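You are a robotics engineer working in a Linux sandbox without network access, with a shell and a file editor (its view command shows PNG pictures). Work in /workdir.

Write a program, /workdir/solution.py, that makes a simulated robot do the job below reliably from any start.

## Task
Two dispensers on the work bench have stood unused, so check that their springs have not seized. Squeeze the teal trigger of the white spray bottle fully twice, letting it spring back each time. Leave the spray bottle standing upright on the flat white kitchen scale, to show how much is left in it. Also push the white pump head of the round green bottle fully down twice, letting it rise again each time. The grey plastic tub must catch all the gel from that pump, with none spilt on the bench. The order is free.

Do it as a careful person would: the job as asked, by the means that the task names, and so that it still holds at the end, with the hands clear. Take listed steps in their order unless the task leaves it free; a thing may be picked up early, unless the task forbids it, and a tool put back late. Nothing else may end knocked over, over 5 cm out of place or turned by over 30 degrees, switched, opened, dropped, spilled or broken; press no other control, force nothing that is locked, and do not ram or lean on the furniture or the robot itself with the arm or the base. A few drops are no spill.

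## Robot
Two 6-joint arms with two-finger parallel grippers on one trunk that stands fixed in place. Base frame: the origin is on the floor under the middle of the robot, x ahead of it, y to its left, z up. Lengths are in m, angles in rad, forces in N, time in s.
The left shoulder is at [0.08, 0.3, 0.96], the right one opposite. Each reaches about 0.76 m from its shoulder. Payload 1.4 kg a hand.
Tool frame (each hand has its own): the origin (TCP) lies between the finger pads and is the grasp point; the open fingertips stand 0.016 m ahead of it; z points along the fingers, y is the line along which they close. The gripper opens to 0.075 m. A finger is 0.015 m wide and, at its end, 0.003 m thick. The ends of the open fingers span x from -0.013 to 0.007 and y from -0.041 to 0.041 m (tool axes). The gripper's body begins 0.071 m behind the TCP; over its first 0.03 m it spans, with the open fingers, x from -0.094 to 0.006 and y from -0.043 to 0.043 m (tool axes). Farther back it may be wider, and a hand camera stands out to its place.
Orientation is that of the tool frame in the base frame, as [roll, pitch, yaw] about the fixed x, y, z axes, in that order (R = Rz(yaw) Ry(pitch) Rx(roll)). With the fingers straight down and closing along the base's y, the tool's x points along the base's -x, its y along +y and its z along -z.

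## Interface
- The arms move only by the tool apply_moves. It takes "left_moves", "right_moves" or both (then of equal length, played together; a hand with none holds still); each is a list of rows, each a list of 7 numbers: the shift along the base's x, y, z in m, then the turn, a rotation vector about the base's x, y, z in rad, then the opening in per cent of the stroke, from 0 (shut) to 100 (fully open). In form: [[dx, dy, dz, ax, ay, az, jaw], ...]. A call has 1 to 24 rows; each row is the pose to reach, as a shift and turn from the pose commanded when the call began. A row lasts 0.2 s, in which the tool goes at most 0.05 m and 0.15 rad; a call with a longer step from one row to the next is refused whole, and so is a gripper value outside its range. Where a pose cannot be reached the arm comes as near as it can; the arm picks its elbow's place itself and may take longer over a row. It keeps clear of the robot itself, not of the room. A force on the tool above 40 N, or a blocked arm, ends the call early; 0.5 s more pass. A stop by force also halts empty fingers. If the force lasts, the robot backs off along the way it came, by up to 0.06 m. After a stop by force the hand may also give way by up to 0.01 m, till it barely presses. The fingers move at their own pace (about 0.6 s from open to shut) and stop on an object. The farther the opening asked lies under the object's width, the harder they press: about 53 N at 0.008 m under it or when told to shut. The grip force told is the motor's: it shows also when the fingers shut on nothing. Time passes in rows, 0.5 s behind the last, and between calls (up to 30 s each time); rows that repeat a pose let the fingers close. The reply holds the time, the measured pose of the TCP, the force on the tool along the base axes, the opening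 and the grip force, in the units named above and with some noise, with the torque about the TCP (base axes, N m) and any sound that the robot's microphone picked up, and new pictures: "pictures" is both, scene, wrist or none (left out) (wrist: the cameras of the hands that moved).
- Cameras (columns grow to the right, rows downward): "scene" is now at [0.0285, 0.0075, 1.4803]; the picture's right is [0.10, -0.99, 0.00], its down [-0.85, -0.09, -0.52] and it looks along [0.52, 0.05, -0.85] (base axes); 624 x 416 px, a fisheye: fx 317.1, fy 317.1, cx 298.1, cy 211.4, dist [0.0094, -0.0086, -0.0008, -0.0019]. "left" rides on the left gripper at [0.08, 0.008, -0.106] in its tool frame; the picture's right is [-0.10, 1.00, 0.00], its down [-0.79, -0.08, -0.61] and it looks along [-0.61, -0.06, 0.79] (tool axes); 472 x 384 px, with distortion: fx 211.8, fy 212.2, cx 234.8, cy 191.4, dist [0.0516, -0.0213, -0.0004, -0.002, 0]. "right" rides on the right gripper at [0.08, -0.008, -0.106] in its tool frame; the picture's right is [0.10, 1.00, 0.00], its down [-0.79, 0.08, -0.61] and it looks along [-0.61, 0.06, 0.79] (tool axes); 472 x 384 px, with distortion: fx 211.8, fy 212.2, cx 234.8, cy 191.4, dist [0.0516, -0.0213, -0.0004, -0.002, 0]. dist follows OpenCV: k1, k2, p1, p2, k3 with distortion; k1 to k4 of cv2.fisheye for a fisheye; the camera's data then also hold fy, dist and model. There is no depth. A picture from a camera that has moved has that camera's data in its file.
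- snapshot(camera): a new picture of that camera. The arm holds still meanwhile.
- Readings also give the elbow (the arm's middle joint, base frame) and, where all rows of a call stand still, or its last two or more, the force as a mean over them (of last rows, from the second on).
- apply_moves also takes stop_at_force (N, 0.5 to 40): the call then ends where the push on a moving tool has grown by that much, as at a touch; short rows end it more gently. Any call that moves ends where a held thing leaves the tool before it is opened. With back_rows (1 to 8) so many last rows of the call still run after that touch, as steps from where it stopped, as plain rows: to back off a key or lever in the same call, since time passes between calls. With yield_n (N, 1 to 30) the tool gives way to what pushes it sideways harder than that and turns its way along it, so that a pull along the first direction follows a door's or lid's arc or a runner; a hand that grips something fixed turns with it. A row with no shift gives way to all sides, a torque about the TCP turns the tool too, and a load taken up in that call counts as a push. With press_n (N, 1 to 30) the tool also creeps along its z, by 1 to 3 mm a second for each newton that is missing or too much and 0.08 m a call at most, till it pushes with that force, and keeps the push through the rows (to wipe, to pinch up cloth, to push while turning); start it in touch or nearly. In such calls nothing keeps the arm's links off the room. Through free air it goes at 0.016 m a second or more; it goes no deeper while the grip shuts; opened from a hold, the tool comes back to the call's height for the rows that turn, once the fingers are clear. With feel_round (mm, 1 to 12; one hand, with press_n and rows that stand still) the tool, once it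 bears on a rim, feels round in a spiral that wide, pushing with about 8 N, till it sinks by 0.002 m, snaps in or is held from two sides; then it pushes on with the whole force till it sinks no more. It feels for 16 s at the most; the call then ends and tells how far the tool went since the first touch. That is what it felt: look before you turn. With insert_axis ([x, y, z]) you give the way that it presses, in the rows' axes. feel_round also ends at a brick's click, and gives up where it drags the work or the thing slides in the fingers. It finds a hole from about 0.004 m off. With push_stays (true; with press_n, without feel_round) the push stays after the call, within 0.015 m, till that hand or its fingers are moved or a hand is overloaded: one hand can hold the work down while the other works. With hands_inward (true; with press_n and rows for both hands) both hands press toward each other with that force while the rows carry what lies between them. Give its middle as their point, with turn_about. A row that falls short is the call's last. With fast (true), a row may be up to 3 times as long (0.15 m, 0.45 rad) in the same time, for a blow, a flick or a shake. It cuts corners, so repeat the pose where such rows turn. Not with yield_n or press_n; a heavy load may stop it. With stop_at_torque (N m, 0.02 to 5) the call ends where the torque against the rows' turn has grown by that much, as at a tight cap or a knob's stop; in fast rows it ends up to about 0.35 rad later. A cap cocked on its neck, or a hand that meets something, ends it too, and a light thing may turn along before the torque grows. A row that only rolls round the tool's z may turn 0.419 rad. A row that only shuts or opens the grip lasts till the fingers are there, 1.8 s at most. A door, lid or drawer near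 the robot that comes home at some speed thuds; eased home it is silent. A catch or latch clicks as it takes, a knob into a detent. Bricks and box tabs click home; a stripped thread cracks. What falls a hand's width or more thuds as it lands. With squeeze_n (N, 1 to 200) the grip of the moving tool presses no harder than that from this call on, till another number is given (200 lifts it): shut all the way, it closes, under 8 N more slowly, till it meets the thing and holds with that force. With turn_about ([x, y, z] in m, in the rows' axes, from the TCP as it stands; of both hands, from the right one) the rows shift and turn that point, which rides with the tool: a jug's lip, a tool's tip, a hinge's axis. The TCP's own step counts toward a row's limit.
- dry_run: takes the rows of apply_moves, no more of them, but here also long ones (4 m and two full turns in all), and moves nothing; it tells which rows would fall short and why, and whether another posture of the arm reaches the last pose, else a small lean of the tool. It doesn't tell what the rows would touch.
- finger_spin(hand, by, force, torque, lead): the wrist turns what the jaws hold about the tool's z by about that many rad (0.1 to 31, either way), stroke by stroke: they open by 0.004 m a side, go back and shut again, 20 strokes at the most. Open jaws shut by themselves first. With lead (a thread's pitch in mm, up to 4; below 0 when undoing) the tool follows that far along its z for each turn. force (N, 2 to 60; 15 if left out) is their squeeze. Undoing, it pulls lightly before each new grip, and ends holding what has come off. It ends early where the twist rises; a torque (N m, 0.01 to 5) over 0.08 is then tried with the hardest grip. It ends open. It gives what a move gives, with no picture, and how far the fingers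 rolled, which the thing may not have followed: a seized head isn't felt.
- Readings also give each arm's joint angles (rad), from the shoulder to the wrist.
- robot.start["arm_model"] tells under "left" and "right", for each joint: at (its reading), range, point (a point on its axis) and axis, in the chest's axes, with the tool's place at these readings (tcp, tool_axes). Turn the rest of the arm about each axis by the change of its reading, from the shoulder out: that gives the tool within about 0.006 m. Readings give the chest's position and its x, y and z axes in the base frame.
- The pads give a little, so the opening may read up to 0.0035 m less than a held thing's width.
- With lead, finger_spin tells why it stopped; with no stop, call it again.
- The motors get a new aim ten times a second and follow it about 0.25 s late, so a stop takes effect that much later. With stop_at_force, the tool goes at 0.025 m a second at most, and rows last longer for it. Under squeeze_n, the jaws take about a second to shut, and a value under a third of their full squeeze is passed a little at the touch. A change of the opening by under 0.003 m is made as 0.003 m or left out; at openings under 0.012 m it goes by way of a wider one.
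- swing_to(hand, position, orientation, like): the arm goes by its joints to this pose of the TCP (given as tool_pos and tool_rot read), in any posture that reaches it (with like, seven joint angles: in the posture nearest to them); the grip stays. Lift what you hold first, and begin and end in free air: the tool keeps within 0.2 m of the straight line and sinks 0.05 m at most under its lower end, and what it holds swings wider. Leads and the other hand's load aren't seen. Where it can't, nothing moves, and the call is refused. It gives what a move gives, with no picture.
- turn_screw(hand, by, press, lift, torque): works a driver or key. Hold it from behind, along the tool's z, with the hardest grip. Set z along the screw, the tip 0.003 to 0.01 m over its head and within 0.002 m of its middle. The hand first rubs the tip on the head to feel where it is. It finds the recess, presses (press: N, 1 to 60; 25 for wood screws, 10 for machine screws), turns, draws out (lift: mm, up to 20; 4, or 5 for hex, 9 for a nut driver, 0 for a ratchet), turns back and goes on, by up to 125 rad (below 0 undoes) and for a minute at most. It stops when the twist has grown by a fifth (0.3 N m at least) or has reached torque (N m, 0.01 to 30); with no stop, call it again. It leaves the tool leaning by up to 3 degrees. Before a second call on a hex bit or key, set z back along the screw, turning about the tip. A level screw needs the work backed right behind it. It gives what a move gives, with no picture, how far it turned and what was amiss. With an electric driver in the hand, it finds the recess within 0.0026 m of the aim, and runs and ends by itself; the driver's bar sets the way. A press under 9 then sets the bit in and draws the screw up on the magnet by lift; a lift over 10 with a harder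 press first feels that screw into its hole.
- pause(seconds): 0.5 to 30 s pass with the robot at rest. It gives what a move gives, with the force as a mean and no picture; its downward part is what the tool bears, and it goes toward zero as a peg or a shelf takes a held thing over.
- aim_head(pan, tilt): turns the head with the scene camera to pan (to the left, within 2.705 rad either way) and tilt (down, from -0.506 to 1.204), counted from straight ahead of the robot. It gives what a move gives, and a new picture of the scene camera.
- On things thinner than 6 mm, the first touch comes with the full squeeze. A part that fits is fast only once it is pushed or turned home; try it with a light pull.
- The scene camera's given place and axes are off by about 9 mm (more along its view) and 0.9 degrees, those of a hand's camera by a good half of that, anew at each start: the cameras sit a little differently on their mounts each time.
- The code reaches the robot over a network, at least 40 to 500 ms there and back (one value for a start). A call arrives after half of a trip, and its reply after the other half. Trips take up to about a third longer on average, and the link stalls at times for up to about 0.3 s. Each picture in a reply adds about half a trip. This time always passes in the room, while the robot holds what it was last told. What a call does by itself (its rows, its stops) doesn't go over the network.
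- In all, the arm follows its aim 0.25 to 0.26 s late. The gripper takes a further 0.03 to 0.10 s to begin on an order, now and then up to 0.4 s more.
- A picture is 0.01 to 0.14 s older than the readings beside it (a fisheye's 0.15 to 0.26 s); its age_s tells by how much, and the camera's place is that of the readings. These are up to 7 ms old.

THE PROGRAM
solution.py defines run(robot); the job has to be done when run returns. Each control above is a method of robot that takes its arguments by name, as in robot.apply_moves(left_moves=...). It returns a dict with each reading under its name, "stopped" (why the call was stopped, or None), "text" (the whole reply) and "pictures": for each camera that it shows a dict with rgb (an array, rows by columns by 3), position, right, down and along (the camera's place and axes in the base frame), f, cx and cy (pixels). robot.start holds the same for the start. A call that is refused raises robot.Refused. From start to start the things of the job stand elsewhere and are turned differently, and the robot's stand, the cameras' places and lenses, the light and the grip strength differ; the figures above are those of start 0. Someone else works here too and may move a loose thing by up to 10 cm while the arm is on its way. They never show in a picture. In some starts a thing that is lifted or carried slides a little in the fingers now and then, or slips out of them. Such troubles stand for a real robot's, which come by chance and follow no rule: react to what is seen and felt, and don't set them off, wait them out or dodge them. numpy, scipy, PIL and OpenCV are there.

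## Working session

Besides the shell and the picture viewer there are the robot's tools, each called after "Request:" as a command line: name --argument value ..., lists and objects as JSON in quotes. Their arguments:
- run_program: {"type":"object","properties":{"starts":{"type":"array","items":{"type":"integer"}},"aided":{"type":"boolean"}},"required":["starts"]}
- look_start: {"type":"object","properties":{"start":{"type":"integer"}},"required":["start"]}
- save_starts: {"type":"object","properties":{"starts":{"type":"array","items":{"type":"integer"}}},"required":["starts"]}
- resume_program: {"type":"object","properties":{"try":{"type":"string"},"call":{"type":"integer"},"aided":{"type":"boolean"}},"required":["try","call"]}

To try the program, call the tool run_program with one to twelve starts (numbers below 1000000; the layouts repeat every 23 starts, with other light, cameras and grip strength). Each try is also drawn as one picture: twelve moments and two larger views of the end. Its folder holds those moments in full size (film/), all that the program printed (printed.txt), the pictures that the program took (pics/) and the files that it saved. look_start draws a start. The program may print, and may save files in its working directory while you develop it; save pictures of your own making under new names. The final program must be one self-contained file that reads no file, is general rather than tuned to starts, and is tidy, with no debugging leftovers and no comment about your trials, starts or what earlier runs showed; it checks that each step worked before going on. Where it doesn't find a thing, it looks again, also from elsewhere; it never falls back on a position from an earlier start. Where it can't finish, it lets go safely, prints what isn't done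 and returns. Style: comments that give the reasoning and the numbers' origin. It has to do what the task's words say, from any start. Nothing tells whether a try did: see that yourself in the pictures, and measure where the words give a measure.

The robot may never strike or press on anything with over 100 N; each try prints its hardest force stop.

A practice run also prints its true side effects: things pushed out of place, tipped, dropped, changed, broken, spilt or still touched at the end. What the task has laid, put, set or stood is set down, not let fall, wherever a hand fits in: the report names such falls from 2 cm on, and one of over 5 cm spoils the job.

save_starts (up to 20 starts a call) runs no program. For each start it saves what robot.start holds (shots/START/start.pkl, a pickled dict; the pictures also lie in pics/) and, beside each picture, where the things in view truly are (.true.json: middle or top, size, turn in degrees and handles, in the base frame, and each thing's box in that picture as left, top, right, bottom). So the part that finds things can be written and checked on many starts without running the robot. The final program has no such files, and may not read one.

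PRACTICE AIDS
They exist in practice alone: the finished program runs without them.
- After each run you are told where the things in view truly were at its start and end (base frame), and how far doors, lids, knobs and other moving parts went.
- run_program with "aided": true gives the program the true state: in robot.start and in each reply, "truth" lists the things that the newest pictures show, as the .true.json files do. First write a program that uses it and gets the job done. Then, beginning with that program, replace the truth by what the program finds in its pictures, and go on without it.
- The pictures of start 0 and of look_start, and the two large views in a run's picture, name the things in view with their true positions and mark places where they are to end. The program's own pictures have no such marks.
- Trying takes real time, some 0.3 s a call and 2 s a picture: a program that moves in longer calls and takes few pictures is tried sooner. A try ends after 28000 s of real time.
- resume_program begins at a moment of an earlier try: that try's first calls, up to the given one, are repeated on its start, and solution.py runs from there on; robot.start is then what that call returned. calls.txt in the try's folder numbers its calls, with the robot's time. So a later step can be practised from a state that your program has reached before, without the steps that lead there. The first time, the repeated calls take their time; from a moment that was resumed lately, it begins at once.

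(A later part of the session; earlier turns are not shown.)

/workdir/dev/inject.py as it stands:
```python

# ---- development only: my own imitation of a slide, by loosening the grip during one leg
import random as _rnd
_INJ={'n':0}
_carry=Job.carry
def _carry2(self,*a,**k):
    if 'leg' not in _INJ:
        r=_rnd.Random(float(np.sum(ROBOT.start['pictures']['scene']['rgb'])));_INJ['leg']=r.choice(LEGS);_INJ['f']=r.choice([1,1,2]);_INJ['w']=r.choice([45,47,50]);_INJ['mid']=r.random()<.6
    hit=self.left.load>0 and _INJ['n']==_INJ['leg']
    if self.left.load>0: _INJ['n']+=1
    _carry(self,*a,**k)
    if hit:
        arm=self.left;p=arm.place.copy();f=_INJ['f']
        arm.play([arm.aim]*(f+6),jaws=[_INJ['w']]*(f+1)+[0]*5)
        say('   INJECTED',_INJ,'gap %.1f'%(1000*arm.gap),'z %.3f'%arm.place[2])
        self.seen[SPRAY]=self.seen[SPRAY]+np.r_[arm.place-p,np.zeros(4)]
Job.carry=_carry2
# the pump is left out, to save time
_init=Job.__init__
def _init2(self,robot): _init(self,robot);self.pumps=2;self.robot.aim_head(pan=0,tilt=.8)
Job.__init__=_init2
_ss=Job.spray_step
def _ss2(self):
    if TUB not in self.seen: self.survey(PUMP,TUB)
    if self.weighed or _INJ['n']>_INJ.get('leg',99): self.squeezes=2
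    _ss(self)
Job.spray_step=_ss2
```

Request:
run_program --starts '[242,243,244,245,246,247,248,249,250,251,252]'

```text
start 242: the program ran to its end; ended at 201 s after 123 calls; force stops 0; side effects: none; picture: runs/043_start242/film.png
truly, at the start (base frame, m): spray bottle trigger middle [0.447, 0.091, 1.085], turned to -0.0 degrees (shut 0.0, open 20.0); spray bottle middle [0.474, 0.067, 0.995], turned -42.0 degrees; kitchen scale pan top [0.548, 0.26, 0.878], turned -90.0 degrees; stain gel pump middle [0.592, -0.15, 1.038], slid to -0.0 (shut 0.0, open 0.013); kitchen scale middle [0.53, 0.26, 0.869], turned -90.0 degrees; drip tub middle [0.57, -0.2, 0.91], turned 90.0 degrees; stain gel pump bottle middle [0.57, -0.15, 0.934], turned 90.0 degrees; sponge middle [0.7, 0.32, 0.876]; face cloth middle [0.53, 0.679, 0.863], its own corners [[0.621, 0.572, 0.863], [0.638, 0.768, 0.863], [0.442, 0.783, 0.863], [0.422, 0.59, 0.864]], 100% lying open; docket pad middle [0.72, -0.42, 0.864], turned -90.0 degrees; enamel bowl middle [0.82, 0.23, 0.888], turned 90.0 degrees; soap end middle [0.76, 0.06, 0.863], turned 110.0 degrees; dosing cup middle [0.82, 0.4, 0.898], turned -90.0 degrees
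truly, at the end (base frame, m): spray bottle trigger middle [0.522, 0.297, 1.103], turned to -0.0 degrees (shut 0.0, open 20.0); spray bottle middle [0.543, 0.267, 1.013], turned -54.0 degrees; kitchen scale pan top [0.548, 0.26, 0.878], turned -90.0 degrees; stain gel pump middle [0.592, -0.15, 1.038], slid to -0.0 (shut 0.0, open 0.013); kitchen scale middle [0.53, 0.26, 0.869], turned -90.0 degrees; stain gel pump bottle middle [0.57, -0.15, 0.934], turned 90.0 degrees; drip tub middle [0.57, -0.2, 0.91], turned 90.0 degrees; sponge middle [0.7, 0.32, 0.876]; docket pad middle [0.72, -0.42, 0.864], turned -90.0 degrees
truly, parts that move: spray bottle trigger turns from 0 (shut) to 20 (open) degrees: -0 at the start, -0 to 20 on the way, -0 at the end; stain gel pump slides from 0 (shut) to 13 (open) mm: -0 at the start, -0 to 13 on the way, -0 at the end; kitchen scale tare button slides from 0 (shut) to 2 (open) mm: -0 at the start, -0 to -0 on the way, -0 at the end; bobble remover switch turns from 0 (shut) to 50 (open) degrees: -0 at the start, -0 to -0 on the way, -0 at the end
done

start 243: the program ran to its end; ended at 156 s after 111 calls; force stops 0; side effects: none; picture: runs/043_start243/film.png
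truly, at the start (base frame, m): spray bottle trigger middle [0.446, 0.012, 1.085], turned to -0.0 degrees (shut 0.0, open 20.0); spray bottle middle [0.448, 0.049, 0.995], turned 88.0 degrees; kitchen scale pan top [0.498, 0.26, 0.878], turned -90.0 degrees; stain gel pump middle [0.542, -0.15, 1.038], slid to -0.0 (shut 0.0, open 0.013); drip tub middle [0.52, -0.2, 0.91], turned 90.0 degrees; kitchen scale middle [0.48, 0.26, 0.869], turned -90.0 degrees; stain gel pump bottle middle [0.52, -0.15, 0.934], turned 90.0 degrees; sponge middle [0.65, 0.32, 0.876]; rubber stamp middle [0.67, -0.56, 0.899], turned -90.0 degrees; face cloth middle [0.48, 0.679, 0.863], its own corners [[0.571, 0.572, 0.863], [0.588, 0.768, 0.863], [0.392, 0.783, 0.863], [0.372, 0.59, 0.864]], 100% lying open; button blank dish middle [0.81, -0.44, 0.867], turned -90.0 degrees; knitted wool mat middle [0.828, -0.228, 0.863], its own corners [[0.919, -0.325, 0.863], [0.911, -0.128, 0.863], [0.742, -0.133, 0.863], [0.75, -0.33, 0.863]], 100% lying open
truly, at the end (base frame, m): spray bottle trigger middle [0.455, 0.235, 1.103], turned to -0.0 degrees (shut 0.0, open 20.0); spray bottle middle [0.484, 0.257, 1.013], turned 37.0 degrees; stain gel pump middle [0.542, -0.15, 1.038], slid to -0.0 (shut 0.0, open 0.013); kitchen scale middle [0.48, 0.26, 0.869], turned -90.0 degrees; stain gel pump bottle middle [0.52, -0.15, 0.934], turned 90.0 degrees; drip tub middle [0.52, -0.2, 0.91], turned 90.0 degrees; sponge middle [0.65, 0.32, 0.876]; docket pad middle [0.67, -0.42, 0.864], turned -90.0 degrees
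truly, parts that move: spray bottle trigger turns from 0 (shut) to 20 (open) degrees: -0 at the start, -0 to 20 on the way, -0 at the end; stain gel pump slides from 0 (shut) to 13 (open) mm: -0 at the start, -0 to 13 on the way, -0 at the end; kitchen scale tare button slides from 0 (shut) to 2 (open) mm: -0 at the start, -0 to -0 on the way, -0 at the end; bobble remover switch turns from 0 (shut) to 50 (open) degrees: -0 at the start, -0 to -0 on the way, -0 at the end
done

start 244: the program ran to its end; ended at 180 s after 115 calls; force stops 0; side effects: none; picture: runs/043_start244/film.png
truly, at the start (base frame, m): spray bottle trigger middle [0.505, 0.064, 1.085], turned to -0.0 degrees (shut 0.0, open 20.0); spray bottle middle [0.498, 0.1, 0.995], turned 101.0 degrees; kitchen scale pan top [0.498, 0.26, 0.878], turned -90.0 degrees; stain gel pump middle [0.542, -0.15, 1.038], slid to -0.0 (shut 0.0, open 0.013); drip tub middle [0.52, -0.2, 0.91], turned 90.0 degrees; kitchen scale middle [0.48, 0.26, 0.869], turned -90.0 degrees; stain gel pump bottle middle [0.52, -0.15, 0.934], turned 90.0 degrees; sponge middle [0.65, 0.32, 0.876]; rubber stamp middle [0.67, -0.56, 0.899], turned -90.0 degrees; face cloth middle [0.48, 0.679, 0.863], its own corners [[0.571, 0.572, 0.863], [0.588, 0.768, 0.863], [0.392, 0.783, 0.863], [0.372, 0.59, 0.864]], 100% lying open; button blank dish middle [0.81, -0.44, 0.867], turned -90.0 degrees; knitted wool mat middle [0.828, -0.228, 0.863], its own corners [[0.919, -0.325, 0.863], [0.911, -0.128, 0.863], [0.742, -0.133, 0.863], [0.75, -0.33, 0.863]], 100% lying open
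truly, at the end (base frame, m): spray bottle trigger middle [0.511, 0.221, 1.103], turned to -0.0 degrees (shut 0.0, open 20.0); spray bottle middle [0.497, 0.254, 1.013], turned 114.0 degrees; kitchen scale pan top [0.498, 0.26, 0.878], turned -90.0 degrees; stain gel pump middle [0.542, -0.15, 1.038], slid to -0.0 (shut 0.0, open 0.013); kitchen scale middle [0.48, 0.26, 0.869], turned -90.0 degrees; stain gel pump bottle middle [0.52, -0.15, 0.934], turned 90.0 degrees; drip tub middle [0.52, -0.2, 0.91], turned 90.0 degrees; sponge middle [0.65, 0.32, 0.876]; docket pad middle [0.67, -0.42, 0.864], turned -90.0 degrees
truly, parts that move: spray bottle trigger turns from 0 (shut) to 20 (open) degrees: -0 at the start, -0 to 20 on the way, -0 at the end; stain gel pump slides from 0 (shut) to 13 (open) mm: -0 at the start, -0 to 13 on the way, -0 at the end; kitchen scale tare button slides from 0 (shut) to 2 (open) mm: -0 at the start, -0 to -0 on the way, -0 at the end; bobble remover switch turns from 0 (shut) to 50 (open) degrees: -0 at the start, -0 to -0 on the way, -0 at the end
done

start 245: the program ran to its end; ended at 214 s after 145 calls; force stops 0; side effects: none; picture: runs/043_start245/film.png
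truly, at the start (base frame, m): spray bottle trigger middle [0.407, 0.157, 1.085], turned to -0.0 degrees (shut 0.0, open 20.0); spray bottle middle [0.444, 0.156, 0.995], turned -2.0 degrees; stain gel pump middle [0.592, -0.1, 1.038], slid to -0.0 (shut 0.0, open 0.013); kitchen scale tare button middle [0.444, 0.255, 0.879], slid to -0.0 (shut 0.0, open 0.002); kitchen scale middle [0.53, 0.31, 0.869], turned -90.0 degrees; drip tub middle [0.57, -0.15, 0.91], turned 90.0 degrees; sponge middle [0.7, 0.37, 0.876]; stain gel pump bottle middle [0.57, -0.1, 0.934], turned 90.0 degrees; soap end middle [0.73, 0.18, 0.867], turned 60.0 degrees; soap end middle [0.76, 0.11, 0.863], turned 110.0 degrees; enamel bowl middle [0.82, 0.28, 0.888], turned 90.0 degrees; docket pad middle [0.72, -0.37, 0.864], turned -90.0 degrees; face cloth middle [0.53, 0.729, 0.863], its own corners [[0.621, 0.622, 0.863], [0.638, 0.818, 0.863], [0.442, 0.833, 0.863], [0.422, 0.64, 0.864]], 100% lying open; dosing cup middle [0.82, 0.45, 0.898], turned -90.0 degrees
truly, at the end (base frame, m): spray bottle trigger middle [0.519, 0.329, 1.103], turned to -0.0 degrees (shut 0.0, open 20.0); spray bottle middle [0.549, 0.308, 1.013], turned -34.0 degrees; kitchen scale pan top [0.548, 0.31, 0.878], turned -90.0 degrees; stain gel pump middle [0.592, -0.1, 1.038], slid to -0.0 (shut 0.0, open 0.013); kitchen scale middle [0.53, 0.31, 0.869], turned -90.0 degrees; drip tub middle [0.57, -0.15, 0.91], turned 90.0 degrees; stain gel pump bottle middle [0.57, -0.1, 0.934], turned 90.0 degrees; sponge middle [0.7, 0.37, 0.876]
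truly, parts that move: spray bottle trigger turns from 0 (shut) to 20 (open) degrees: -0 at the start, -0 to 20 on the way, -0 at the end; stain gel pump slides from 0 (shut) to 13 (open) mm: -0 at the start, -0 to 13 on the way, -0 at the end; kitchen scale tare button slides from 0 (shut) to 2 (open) mm: -0 at the start, -0 to -0 on the way, -0 at the end; bobble remover switch turns from 0 (shut) to 50 (open) degrees: -0 at the start, -0 to -0 on the way, -0 at the end
done

start 246: the program ran to its end; ended at 178 s after 116 calls; force stops 0; side effects: none; picture: runs/043_start246/film.png
truly, at the start (base frame, m): spray bottle trigger middle [0.518, 0.175, 1.085], turned to -0.0 degrees (shut 0.0, open 20.0); spray bottle middle [0.534, 0.142, 0.995], turned -64.0 degrees; kitchen scale pan top [0.498, 0.31, 0.878], turned -90.0 degrees; stain gel pump middle [0.542, -0.1, 1.038], slid to -0.0 (shut 0.0, open 0.013); kitchen scale tare button middle [0.394, 0.255, 0.879], slid to -0.0 (shut 0.0, open 0.002); drip tub middle [0.52, -0.15, 0.91], turned 90.0 degrees; kitchen scale middle [0.48, 0.31, 0.869], turned -90.0 degrees; stain gel pump bottle middle [0.52, -0.1, 0.934], turned 90.0 degrees; sponge middle [0.65, 0.37, 0.876]; rubber stamp middle [0.67, -0.51, 0.899], turned -90.0 degrees; knitted wool mat middle [0.828, -0.178, 0.863], its own corners [[0.919, -0.275, 0.863], [0.911, -0.078, 0.863], [0.742, -0.083, 0.863], [0.75, -0.28, 0.863]], 100% lying open; bobble remover middle [0.79, -0.02, 0.914], turned -90.0 degrees; soap end middle [0.71, 0.11, 0.863], turned 110.0 degrees
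truly, at the end (base frame, m): spray bottle trigger middle [0.464, 0.348, 1.103], turned to -0.0 degrees (shut 0.0, open 20.0); spray bottle middle [0.489, 0.321, 1.013], turned -47.0 degrees; kitchen scale pan top [0.498, 0.31, 0.878], turned -90.0 degrees; stain gel pump middle [0.542, -0.1, 1.038], slid to -0.0 (shut 0.0, open 0.013); kitchen scale middle [0.48, 0.31, 0.869], turned -90.0 degrees; drip tub middle [0.52, -0.15, 0.91], turned 90.0 degrees; stain gel pump bottle middle [0.52, -0.1, 0.934], turned 90.0 degrees; sponge middle [0.65, 0.37, 0.876]; docket pad middle [0.67, -0.37, 0.864], turned -90.0 degrees; rubber stamp middle [0.67, -0.51, 0.899], turned -90.0 degrees; soap end middle [0.68, 0.18, 0.867], turned 60.0 degrees
truly, parts that move: spray bottle trigger turns from 0 (shut) to 20 (open) degrees: -0 at the start, -0 to 20 on the way, -0 at the end; stain gel pump slides from 0 (shut) to 13 (open) mm: -0 at the start, -0 to 13 on the way, -0 at the end; kitchen scale tare button slides from 0 (shut) to 2 (open) mm: -0 at the start, -0 to -0 on the way, -0 at the end; bobble remover switch turns from 0 (shut) to 50 (open) degrees: -0 at the start, -0 to -0 on the way, -0 at the end
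done

start 247: the program ran to its end; ended at 185 s after 135 calls; force stops 0; side effects: none; picture: runs/043_start247/film.png
truly, at the start (base frame, m): spray bottle trigger middle [0.385, 0.101, 1.085], turned to -0.0 degrees (shut 0.0, open 20.0); spray bottle middle [0.418, 0.118, 0.995], turned 28.0 degrees; kitchen scale pan top [0.498, 0.31, 0.878], turned -90.0 degrees; stain gel pump middle [0.542, -0.1, 1.038], slid to -0.0 (shut 0.0, open 0.013); kitchen scale tare button middle [0.394, 0.255, 0.879], slid to -0.0 (shut 0.0, open 0.002); drip tub middle [0.52, -0.15, 0.91], turned 90.0 degrees; kitchen scale middle [0.48, 0.31, 0.869], turned -90.0 degrees; stain gel pump bottle middle [0.52, -0.1, 0.934], turned 90.0 degrees; sponge middle [0.65, 0.37, 0.876]; rubber stamp middle [0.67, -0.51, 0.899], turned -90.0 degrees; button blank middle [0.795, -0.386, 0.868], turned 90.0 degrees; knitted wool mat middle [0.828, -0.178, 0.863], its own corners [[0.919, -0.275, 0.863], [0.911, -0.078, 0.863], [0.742, -0.083, 0.863], [0.75, -0.28, 0.863]], 100% lying open; bobble remover middle [0.79, -0.02, 0.914], turned -90.0 degrees; soap end middle [0.71, 0.11, 0.863], turned 110.0 degrees
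truly, at the end (base frame, m): spray bottle trigger middle [0.47, 0.283, 1.103], turned to -0.0 degrees (shut 0.0, open 20.0); spray bottle middle [0.497, 0.308, 1.013], turned 43.0 degrees; stain gel pump middle [0.542, -0.1, 1.038], slid to -0.0 (shut 0.0, open 0.013); kitchen scale middle [0.48, 0.31, 0.869], turned -90.0 degrees; drip tub middle [0.52, -0.15, 0.91], turned 90.0 degrees; stain gel pump bottle middle [0.52, -0.1, 0.934], turned 90.0 degrees; sponge middle [0.65, 0.37, 0.876]; docket pad middle [0.67, -0.37, 0.864], turned -90.0 degrees; rubber stamp middle [0.67, -0.51, 0.899], turned -90.0 degrees; soap end middle [0.68, 0.18, 0.867], turned 60.0 degrees
truly, parts that move: spray bottle trigger turns from 0 (shut) to 20 (open) degrees: -0 at the start, -0 to 20 on the way, -0 at the end; stain gel pump slides from 0 (shut) to 13 (open) mm: -0 at the start, -0 to 13 on the way, -0 at the end; kitchen scale tare button slides from 0 (shut) to 2 (open) mm: -0 at the start, -0 to -0 on the way, -0 at the end; bobble remover switch turns from 0 (shut) to 50 (open) degrees: -0 at the start, -0 to -0 on the way, -0 at the end
done

start 248: the program ran to its end; ended at 172 s after 140 calls; force stops 0; side effects: none; picture: runs/043_start248/film.png
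truly, at the start (base frame, m): spray bottle trigger middle [0.457, -0.003, 1.085], turned to -0.0 degrees (shut 0.0, open 20.0); spray bottle middle [0.494, 0.0, 0.995], turned 5.0 degrees; kitchen scale pan top [0.548, 0.21, 0.878], turned -90.0 degrees; stain gel pump middle [0.592, -0.2, 1.038], slid to -0.0 (shut 0.0, open 0.013); kitchen scale tare button middle [0.444, 0.155, 0.879], slid to -0.0 (shut 0.0, open 0.002); kitchen scale middle [0.53, 0.21, 0.869], turned -90.0 degrees; drip tub middle [0.57, -0.25, 0.91], turned 90.0 degrees; stain gel pump bottle middle [0.57, -0.2, 0.934], turned 90.0 degrees; sponge middle [0.7, 0.27, 0.876]; face cloth middle [0.53, 0.629, 0.863], its own corners [[0.621, 0.522, 0.863], [0.638, 0.718, 0.863], [0.442, 0.733, 0.863], [0.422, 0.54, 0.864]], 100% lying open; soap end middle [0.73, 0.08, 0.867], turned 60.0 degrees; dosing cup middle [0.82, 0.35, 0.898], turned -90.0 degrees; enamel bowl middle [0.82, 0.18, 0.888], turned 90.0 degrees; stirring paddle middle [0.72, 0.6, 0.865], turned 110.0 degrees; docket pad middle [0.72, -0.47, 0.864], turned -90.0 degrees
truly, at the end (base frame, m): spray bottle trigger middle [0.506, 0.199, 1.103], turned to -0.0 degrees (shut 0.0, open 20.0); spray bottle middle [0.54, 0.213, 1.013], turned 22.0 degrees; stain gel pump middle [0.592, -0.2, 1.038], slid to -0.0 (shut 0.0, open 0.013); stain gel pump bottle middle [0.57, -0.2, 0.934], turned 90.0 degrees; kitchen scale middle [0.53, 0.21, 0.869], turned -90.0 degrees; drip tub middle [0.57, -0.25, 0.91], turned 90.0 degrees; sponge middle [0.7, 0.27, 0.876]; face cloth middle [0.53, 0.629, 0.863], its own corners [[0.621, 0.522, 0.863], [0.638, 0.718, 0.863], [0.442, 0.733, 0.863], [0.422, 0.54, 0.864]], 100% lying open
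truly, parts that move: spray bottle trigger turns from 0 (shut) to 20 (open) degrees: -0 at the start, -0 to 20 on the way, -0 at the end; stain gel pump slides from 0 (shut) to 13 (open) mm: -0 at the start, -0 to 13 on the way, -0 at the end; kitchen scale tare button slides from 0 (shut) to 2 (open) mm: -0 at the start, -0 to -0 on the way, -0 at the end; bobble remover switch turns from 0 (shut) to 50 (open) degrees: -0 at the start, -0 to -0 on the way, -0 at the end
done

start 249: the program ran to its end; ended at 175 s after 131 calls; force stops 0; side effects: none; picture: runs/043_start249/film.png
truly, at the start (base frame, m): spray bottle trigger middle [0.635, 0.103, 1.085], turned to -0.0 degrees (shut 0.0, open 20.0); spray bottle middle [0.612, 0.131, 0.995], turned 129.0 degrees; stain gel pump middle [0.592, -0.1, 1.038], slid to -0.0 (shut 0.0, open 0.013); kitchen scale tare button middle [0.444, 0.255, 0.879], slid to -0.0 (shut 0.0, open 0.002); kitchen scale middle [0.53, 0.31, 0.869], turned -90.0 degrees; drip tub middle [0.57, -0.15, 0.91], turned 90.0 degrees; sponge middle [0.7, 0.37, 0.876]; stain gel pump bottle middle [0.57, -0.1, 0.934], turned 90.0 degrees; docket pad middle [0.72, -0.37, 0.864], turned -90.0 degrees; enamel bowl middle [0.82, 0.28, 0.888], turned 90.0 degrees; dosing cup middle [0.82, 0.45, 0.898], turned -90.0 degrees
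truly, at the end (base frame, m): spray bottle trigger middle [0.561, 0.28, 1.103], turned to -0.0 degrees (shut 0.0, open 20.0); spray bottle middle [0.542, 0.312, 1.013], turned 120.0 degrees; kitchen scale pan top [0.548, 0.31, 0.878], turned -90.0 degrees; stain gel pump middle [0.592, -0.1, 1.038], slid to -0.0 (shut 0.0, open 0.013); kitchen scale middle [0.53, 0.31, 0.869], turned -90.0 degrees; drip tub middle [0.57, -0.15, 0.91], turned 90.0 degrees; stain gel pump bottle middle [0.57, -0.1, 0.934], turned 90.0 degrees; sponge middle [0.7, 0.37, 0.876]
truly, parts that move: spray bottle trigger turns from 0 (shut) to 20 (open) degrees: -0 at the start, -0 to 20 on the way, -0 at the end; stain gel pump slides from 0 (shut) to 13 (open) mm: -0 at the start, -0 to 13 on the way, -0 at the end; kitchen scale tare button slides from 0 (shut) to 2 (open) mm: -0 at the start, -0 to -0 on the way, -0 at the end; bobble remover switch turns from 0 (shut) to 50 (open) degrees: -0 at the start, -0 to -0 on the way, -0 at the end
done

start 250: the program ran to its end; ended at 344 s after 225 calls; force stops 0; side effects: none; picture: runs/043_start250/film.png
truly, at the start (base frame, m): spray bottle trigger middle [0.476, 0.036, 1.085], turned to -0.0 degrees (shut 0.0, open 20.0); spray bottle middle [0.469, 0.072, 0.995], turned 102.0 degrees; kitchen scale pan top [0.548, 0.26, 0.878], turned -90.0 degrees; stain gel pump middle [0.592, -0.15, 1.038], slid to -0.0 (shut 0.0, open 0.013); kitchen scale middle [0.53, 0.26, 0.869], turned -90.0 degrees; drip tub middle [0.57, -0.2, 0.91], turned 90.0 degrees; sponge middle [0.7, 0.32, 0.876]; stain gel pump bottle middle [0.57, -0.15, 0.934], turned 90.0 degrees; enamel bowl middle [0.82, 0.23,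 0.888], turned 90.0 degrees; docket pad middle [0.72, -0.42, 0.864], turned -90.0 degrees; dosing cup middle [0.82, 0.4, 0.898], turned -90.0 degrees; soap end middle [0.76, 0.06, 0.863], turned 110.0 degrees
truly, at the end (base frame, m): spray bottle trigger middle [0.476, 0.036, 1.085], turned to -0.0 degrees (shut 0.0, open 20.0); spray bottle middle [0.469, 0.072, 0.995], turned 102.0 degrees; kitchen scale pan top [0.548, 0.26, 0.878], turned -90.0 degrees; stain gel pump middle [0.592, -0.15, 1.038], slid to -0.0 (shut 0.0, open 0.013); kitchen scale middle [0.53, 0.26, 0.869], turned -90.0 degrees; stain gel pump bottle middle [0.57, -0.15, 0.934], turned 90.0 degrees; drip tub middle [0.57, -0.2, 0.91], turned 90.0 degrees; sponge middle [0.7, 0.32, 0.876]
truly, parts that move: spray bottle trigger turns from 0 (shut) to 20 (open) degrees: -0 at the start, -0 to -0 on the way, -0 at the end; stain gel pump slides from 0 (shut) to 13 (open) mm: -0 at the start, -0 to 13 on the way, -0 at the end; kitchen scale tare button slides from 0 (shut) to 2 (open) mm: -0 at the start, -0 to -0 on the way, -0 at the end; bobble remover switch turns from 0 (shut) to 50 (open) degrees: -0 at the start, -0 to -0 on the way, -0 at the end
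setback: the left hand does not see the spray bottle where it was
setback: the left hand does not see the spray bottle where it was
setback: the left hand does not see the spray bottle where it was
setback: the left hand does not see the spray bottle where it was
setback: the left hand does not see the spray bottle where it was
setback: the left hand does not see the spray bottle where it was
setback: the left hand does not see the spray bottle where it was
setback: the left hand does not see the spray bottle where it was
setback: the left hand does not see the spray bottle where it was
setback: the left hand does not see the spray bottle where it was
setback: the left hand does not see the spray bottle where it was
setback: the left hand does not see the spray bottle where it was
not done: the trigger was squeezed 0 of 2 times; the spray bottle was not seen on the scale

start 251: the program ran to its end; ended at 154 s after 117 calls; force stops 0; side effects: none; picture: runs/043_start251/film.png
truly, at the start (base frame, m): spray bottle middle [0.551, 0.112, 0.995], turned 176.0 degrees; kitchen scale pan top [0.548, 0.26, 0.878], turned -90.0 degrees; stain gel pump middle [0.592, -0.15, 1.038], slid to -0.0 (shut 0.0, open 0.013); kitchen scale tare button middle [0.444, 0.205, 0.879], slid to -0.0 (shut 0.0, open 0.002); kitchen scale middle [0.53, 0.26, 0.869], turned -90.0 degrees; drip tub middle [0.57, -0.2, 0.91], turned 90.0 degrees; sponge middle [0.7, 0.32, 0.876]; stain gel pump bottle middle [0.57, -0.15, 0.934], turned 90.0 degrees; face cloth middle [0.53, 0.679, 0.863], its own corners [[0.621, 0.572, 0.863], [0.638, 0.768, 0.863], [0.442, 0.783, 0.863], [0.422, 0.59, 0.864]], 100% lying open; enamel bowl middle [0.82, 0.23, 0.888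], turned 90.0 degrees; docket pad middle [0.72, -0.42, 0.864], turned -90.0 degrees; dosing cup middle [0.82, 0.4, 0.898], turned -90.0 degrees; soap end middle [0.76, 0.06, 0.863], turned 110.0 degrees
truly, at the end (base frame, m): spray bottle trigger middle [0.561, 0.233, 1.103], turned to -0.0 degrees (shut 0.0, open 20.0); spray bottle middle [0.541, 0.264, 1.013], turned 123.0 degrees; kitchen scale pan top [0.548, 0.26, 0.878], turned -90.0 degrees; stain gel pump middle [0.592, -0.15, 1.038], slid to -0.0 (shut 0.0, open 0.013); kitchen scale middle [0.53, 0.26, 0.869], turned -90.0 degrees; stain gel pump bottle middle [0.57, -0.15, 0.934], turned 90.0 degrees; drip tub middle [0.57, -0.2, 0.91], turned 90.0 degrees; sponge middle [0.7, 0.32, 0.876]
truly, parts that move: stain gel pump slides from 0 (shut) to 13 (open) mm: -0 at the start, -0 to 13 on the way, -0 at the end; kitchen scale tare button slides from 0 (shut) to 2 (open) mm: -0 at the start, -0 to -0 on the way, -0 at the end; spray bottle trigger turns from 0 (shut) to 20 (open) degrees: -0 at the start, -0 to 20 on the way, -0 at the end; bobble remover switch turns from 0 (shut) to 50 (open) degrees: -0 at the start, -0 to -0 on the way, -0 at the end
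done

start 252: the program ran to its end; ended at 189 s after 132 calls; force stops 0; side effects: none; picture: runs/043_start252/film.png
truly, at the start (base frame, m): spray bottle trigger middle [0.519, -0.019, 1.085], turned to -0.0 degrees (shut 0.0, open 20.0); spray bottle middle [0.49, 0.003, 0.995], turned 142.0 degrees; kitchen scale pan top [0.548, 0.21, 0.878], turned -90.0 degrees; stain gel pump middle [0.592, -0.2, 1.038], slid to -0.0 (shut 0.0, open 0.013); kitchen scale tare button middle [0.444, 0.155, 0.879], slid to -0.0 (shut 0.0, open 0.002); kitchen scale middle [0.53, 0.21, 0.869], turned -90.0 degrees; drip tub middle [0.57, -0.25, 0.91], turned 90.0 degrees; stain gel pump bottle middle [0.57, -0.2, 0.934], turned 90.0 degrees; sponge middle [0.7, 0.27, 0.876]; face cloth middle [0.53, 0.629, 0.863], its own corners [[0.621, 0.522, 0.863], [0.638, 0.718, 0.863], [0.442, 0.733, 0.863], [0.422, 0.54, 0.864]], 100% lying open; soap end middle [0.73, 0.08, 0.867], turned 60.0 degrees; dosing cup middle [0.82, 0.35, 0.898], turned -90.0 degrees; enamel bowl middle [0.82, 0.18, 0.888], turned 90.0 degrees; stirring paddle middle [0.72, 0.6, 0.865], turned 110.0 degrees; docket pad middle [0.72, -0.47, 0.864], turned -90.0 degrees
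truly, at the end (base frame, m): spray bottle trigger middle [0.564, 0.176, 1.103], turned to -0.0 degrees (shut 0.0, open 20.0); spray bottle middle [0.546, 0.208, 1.013], turned 120.0 degrees; kitchen scale pan top [0.548, 0.21, 0.878], turned -90.0 degrees; stain gel pump middle [0.592, -0.2, 1.038], slid to -0.0 (shut 0.0, open 0.013); stain gel pump bottle middle [0.57, -0.2, 0.934], turned 90.0 degrees; drip tub middle [0.57, -0.25, 0.91], turned 90.0 degrees; kitchen scale middle [0.53, 0.21, 0.869], turned -90.0 degrees; sponge middle [0.7, 0.27, 0.876]; face cloth middle [0.53, 0.629, 0.863], its own corners [[0.621, 0.522, 0.863], [0.638, 0.718, 0.863], [0.442, 0.733, 0.863], [0.422, 0.54, 0.864]], 100% lying open
truly, parts that move: spray bottle trigger turns from 0 (shut) to 20 (open) degrees: -0 at the start, -0 to 20 on the way, -0 at the end; stain gel pump slides from 0 (shut) to 13 (open) mm: -0 at the start, -0 to 13 on the way, -0 at the end; kitchen scale tare button slides from 0 (shut) to 2 (open) mm: -0 at the start, -0 to -0 on the way, -0 at the end; bobble remover switch turns from 0 (shut) to 50 (open) degrees: -0 at the start, -0 to -0 on the way, -0 at the end
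done
```

View /workdir/runs/043_start250/film.png

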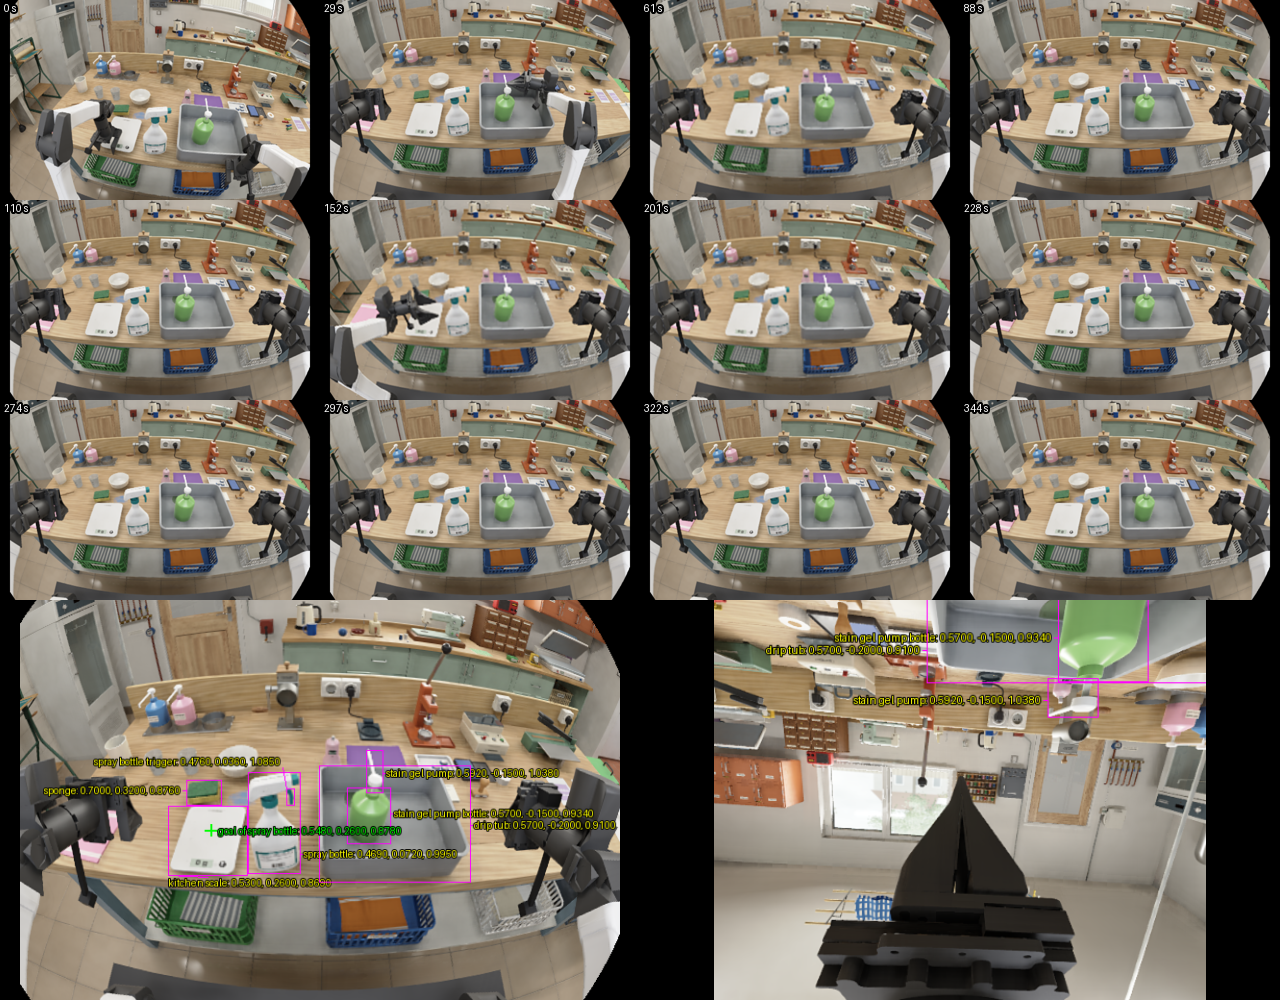

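```bash
cd /workdir && ls runs/043_start250 runs/043_start250/pics | head -120; wc -l src/*; cat build.sh
```

```text
runs/043_start250:
calls.txt
film
film.png
pics
printed.txt
solution.py

runs/043_start250/pics:
000_left.json
000_left.png
000_right.json
000_right.png
000_scene.json
000_scene.png
003_left.json
003_left.png
008_right.json
008_right.png
011_scene.json
011_scene.png
012_scene.json
012_scene.png
015_right.json
015_right.png
018_right.json
018_right.png
020_right.json
020_right.png
021_scene.json
021_scene.png
023_right.json
023_right.png
025_right.json
025_right.png
028_right.json
028_right.png
032_right.json
032_right.png
036_right.json
036_right.png
037_scene.json
037_scene.png
039_right.json
039_right.png
041_right.json
041_right.png
044_right.json
044_right.png
047_right.json
047_right.png
054_scene.json
054_scene.png
055_scene.json
055_scene.png
058_left.json
058_left.png
060_left.json
060_left.png
064_left.json
064_left.png
066_left.json
066_left.png
071_scene.json
071_scene.png
072_scene.json
072_scene.png
076_left.json
076_left.png
079_left.json
079_left.png
082_left.json
082_left.png
084_left.json
084_left.png
089_scene.json
089_scene.png
090_scene.json
090_scene.png
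092_left.json
092_left.png
095_left.json
095_left.png
097_left.json
097_left.png
099_left.json
099_left.png
105_scene.json
105_scene.png
106_scene.json
106_scene.png
109_left.json
109_left.png
113_left.json
113_left.png
116_left.json
116_left.png
119_left.json
119_left.png
124_scene.json
124_scene.png
125_scene.json
125_scene.png
127_left.json
127_left.png
130_left.json
130_left.png
132_left.json
132_left.png
134_left.json
134_left.png
139_scene.json
139_scene.png
140_scene.json
140_scene.png
143_left.json
143_left.png
147_left.json
147_left.png
149_left.json
   52 src/0_head.py
  116 src/1_models.py
  205 src/2_vision.py
  192 src/3_arm.py
  481 src/4_job.py
 1046 total
cd /workdir; cat src/[0-9]_*.py > solution.py; [ -n "$1" ] && cat dev/dbg.py >> solution.py; [ "$1" = i ] && { echo "LEGS=$2" >> solution.py; cat dev/inject.py >> solution.py; }; python -m py_compile solution.py
```

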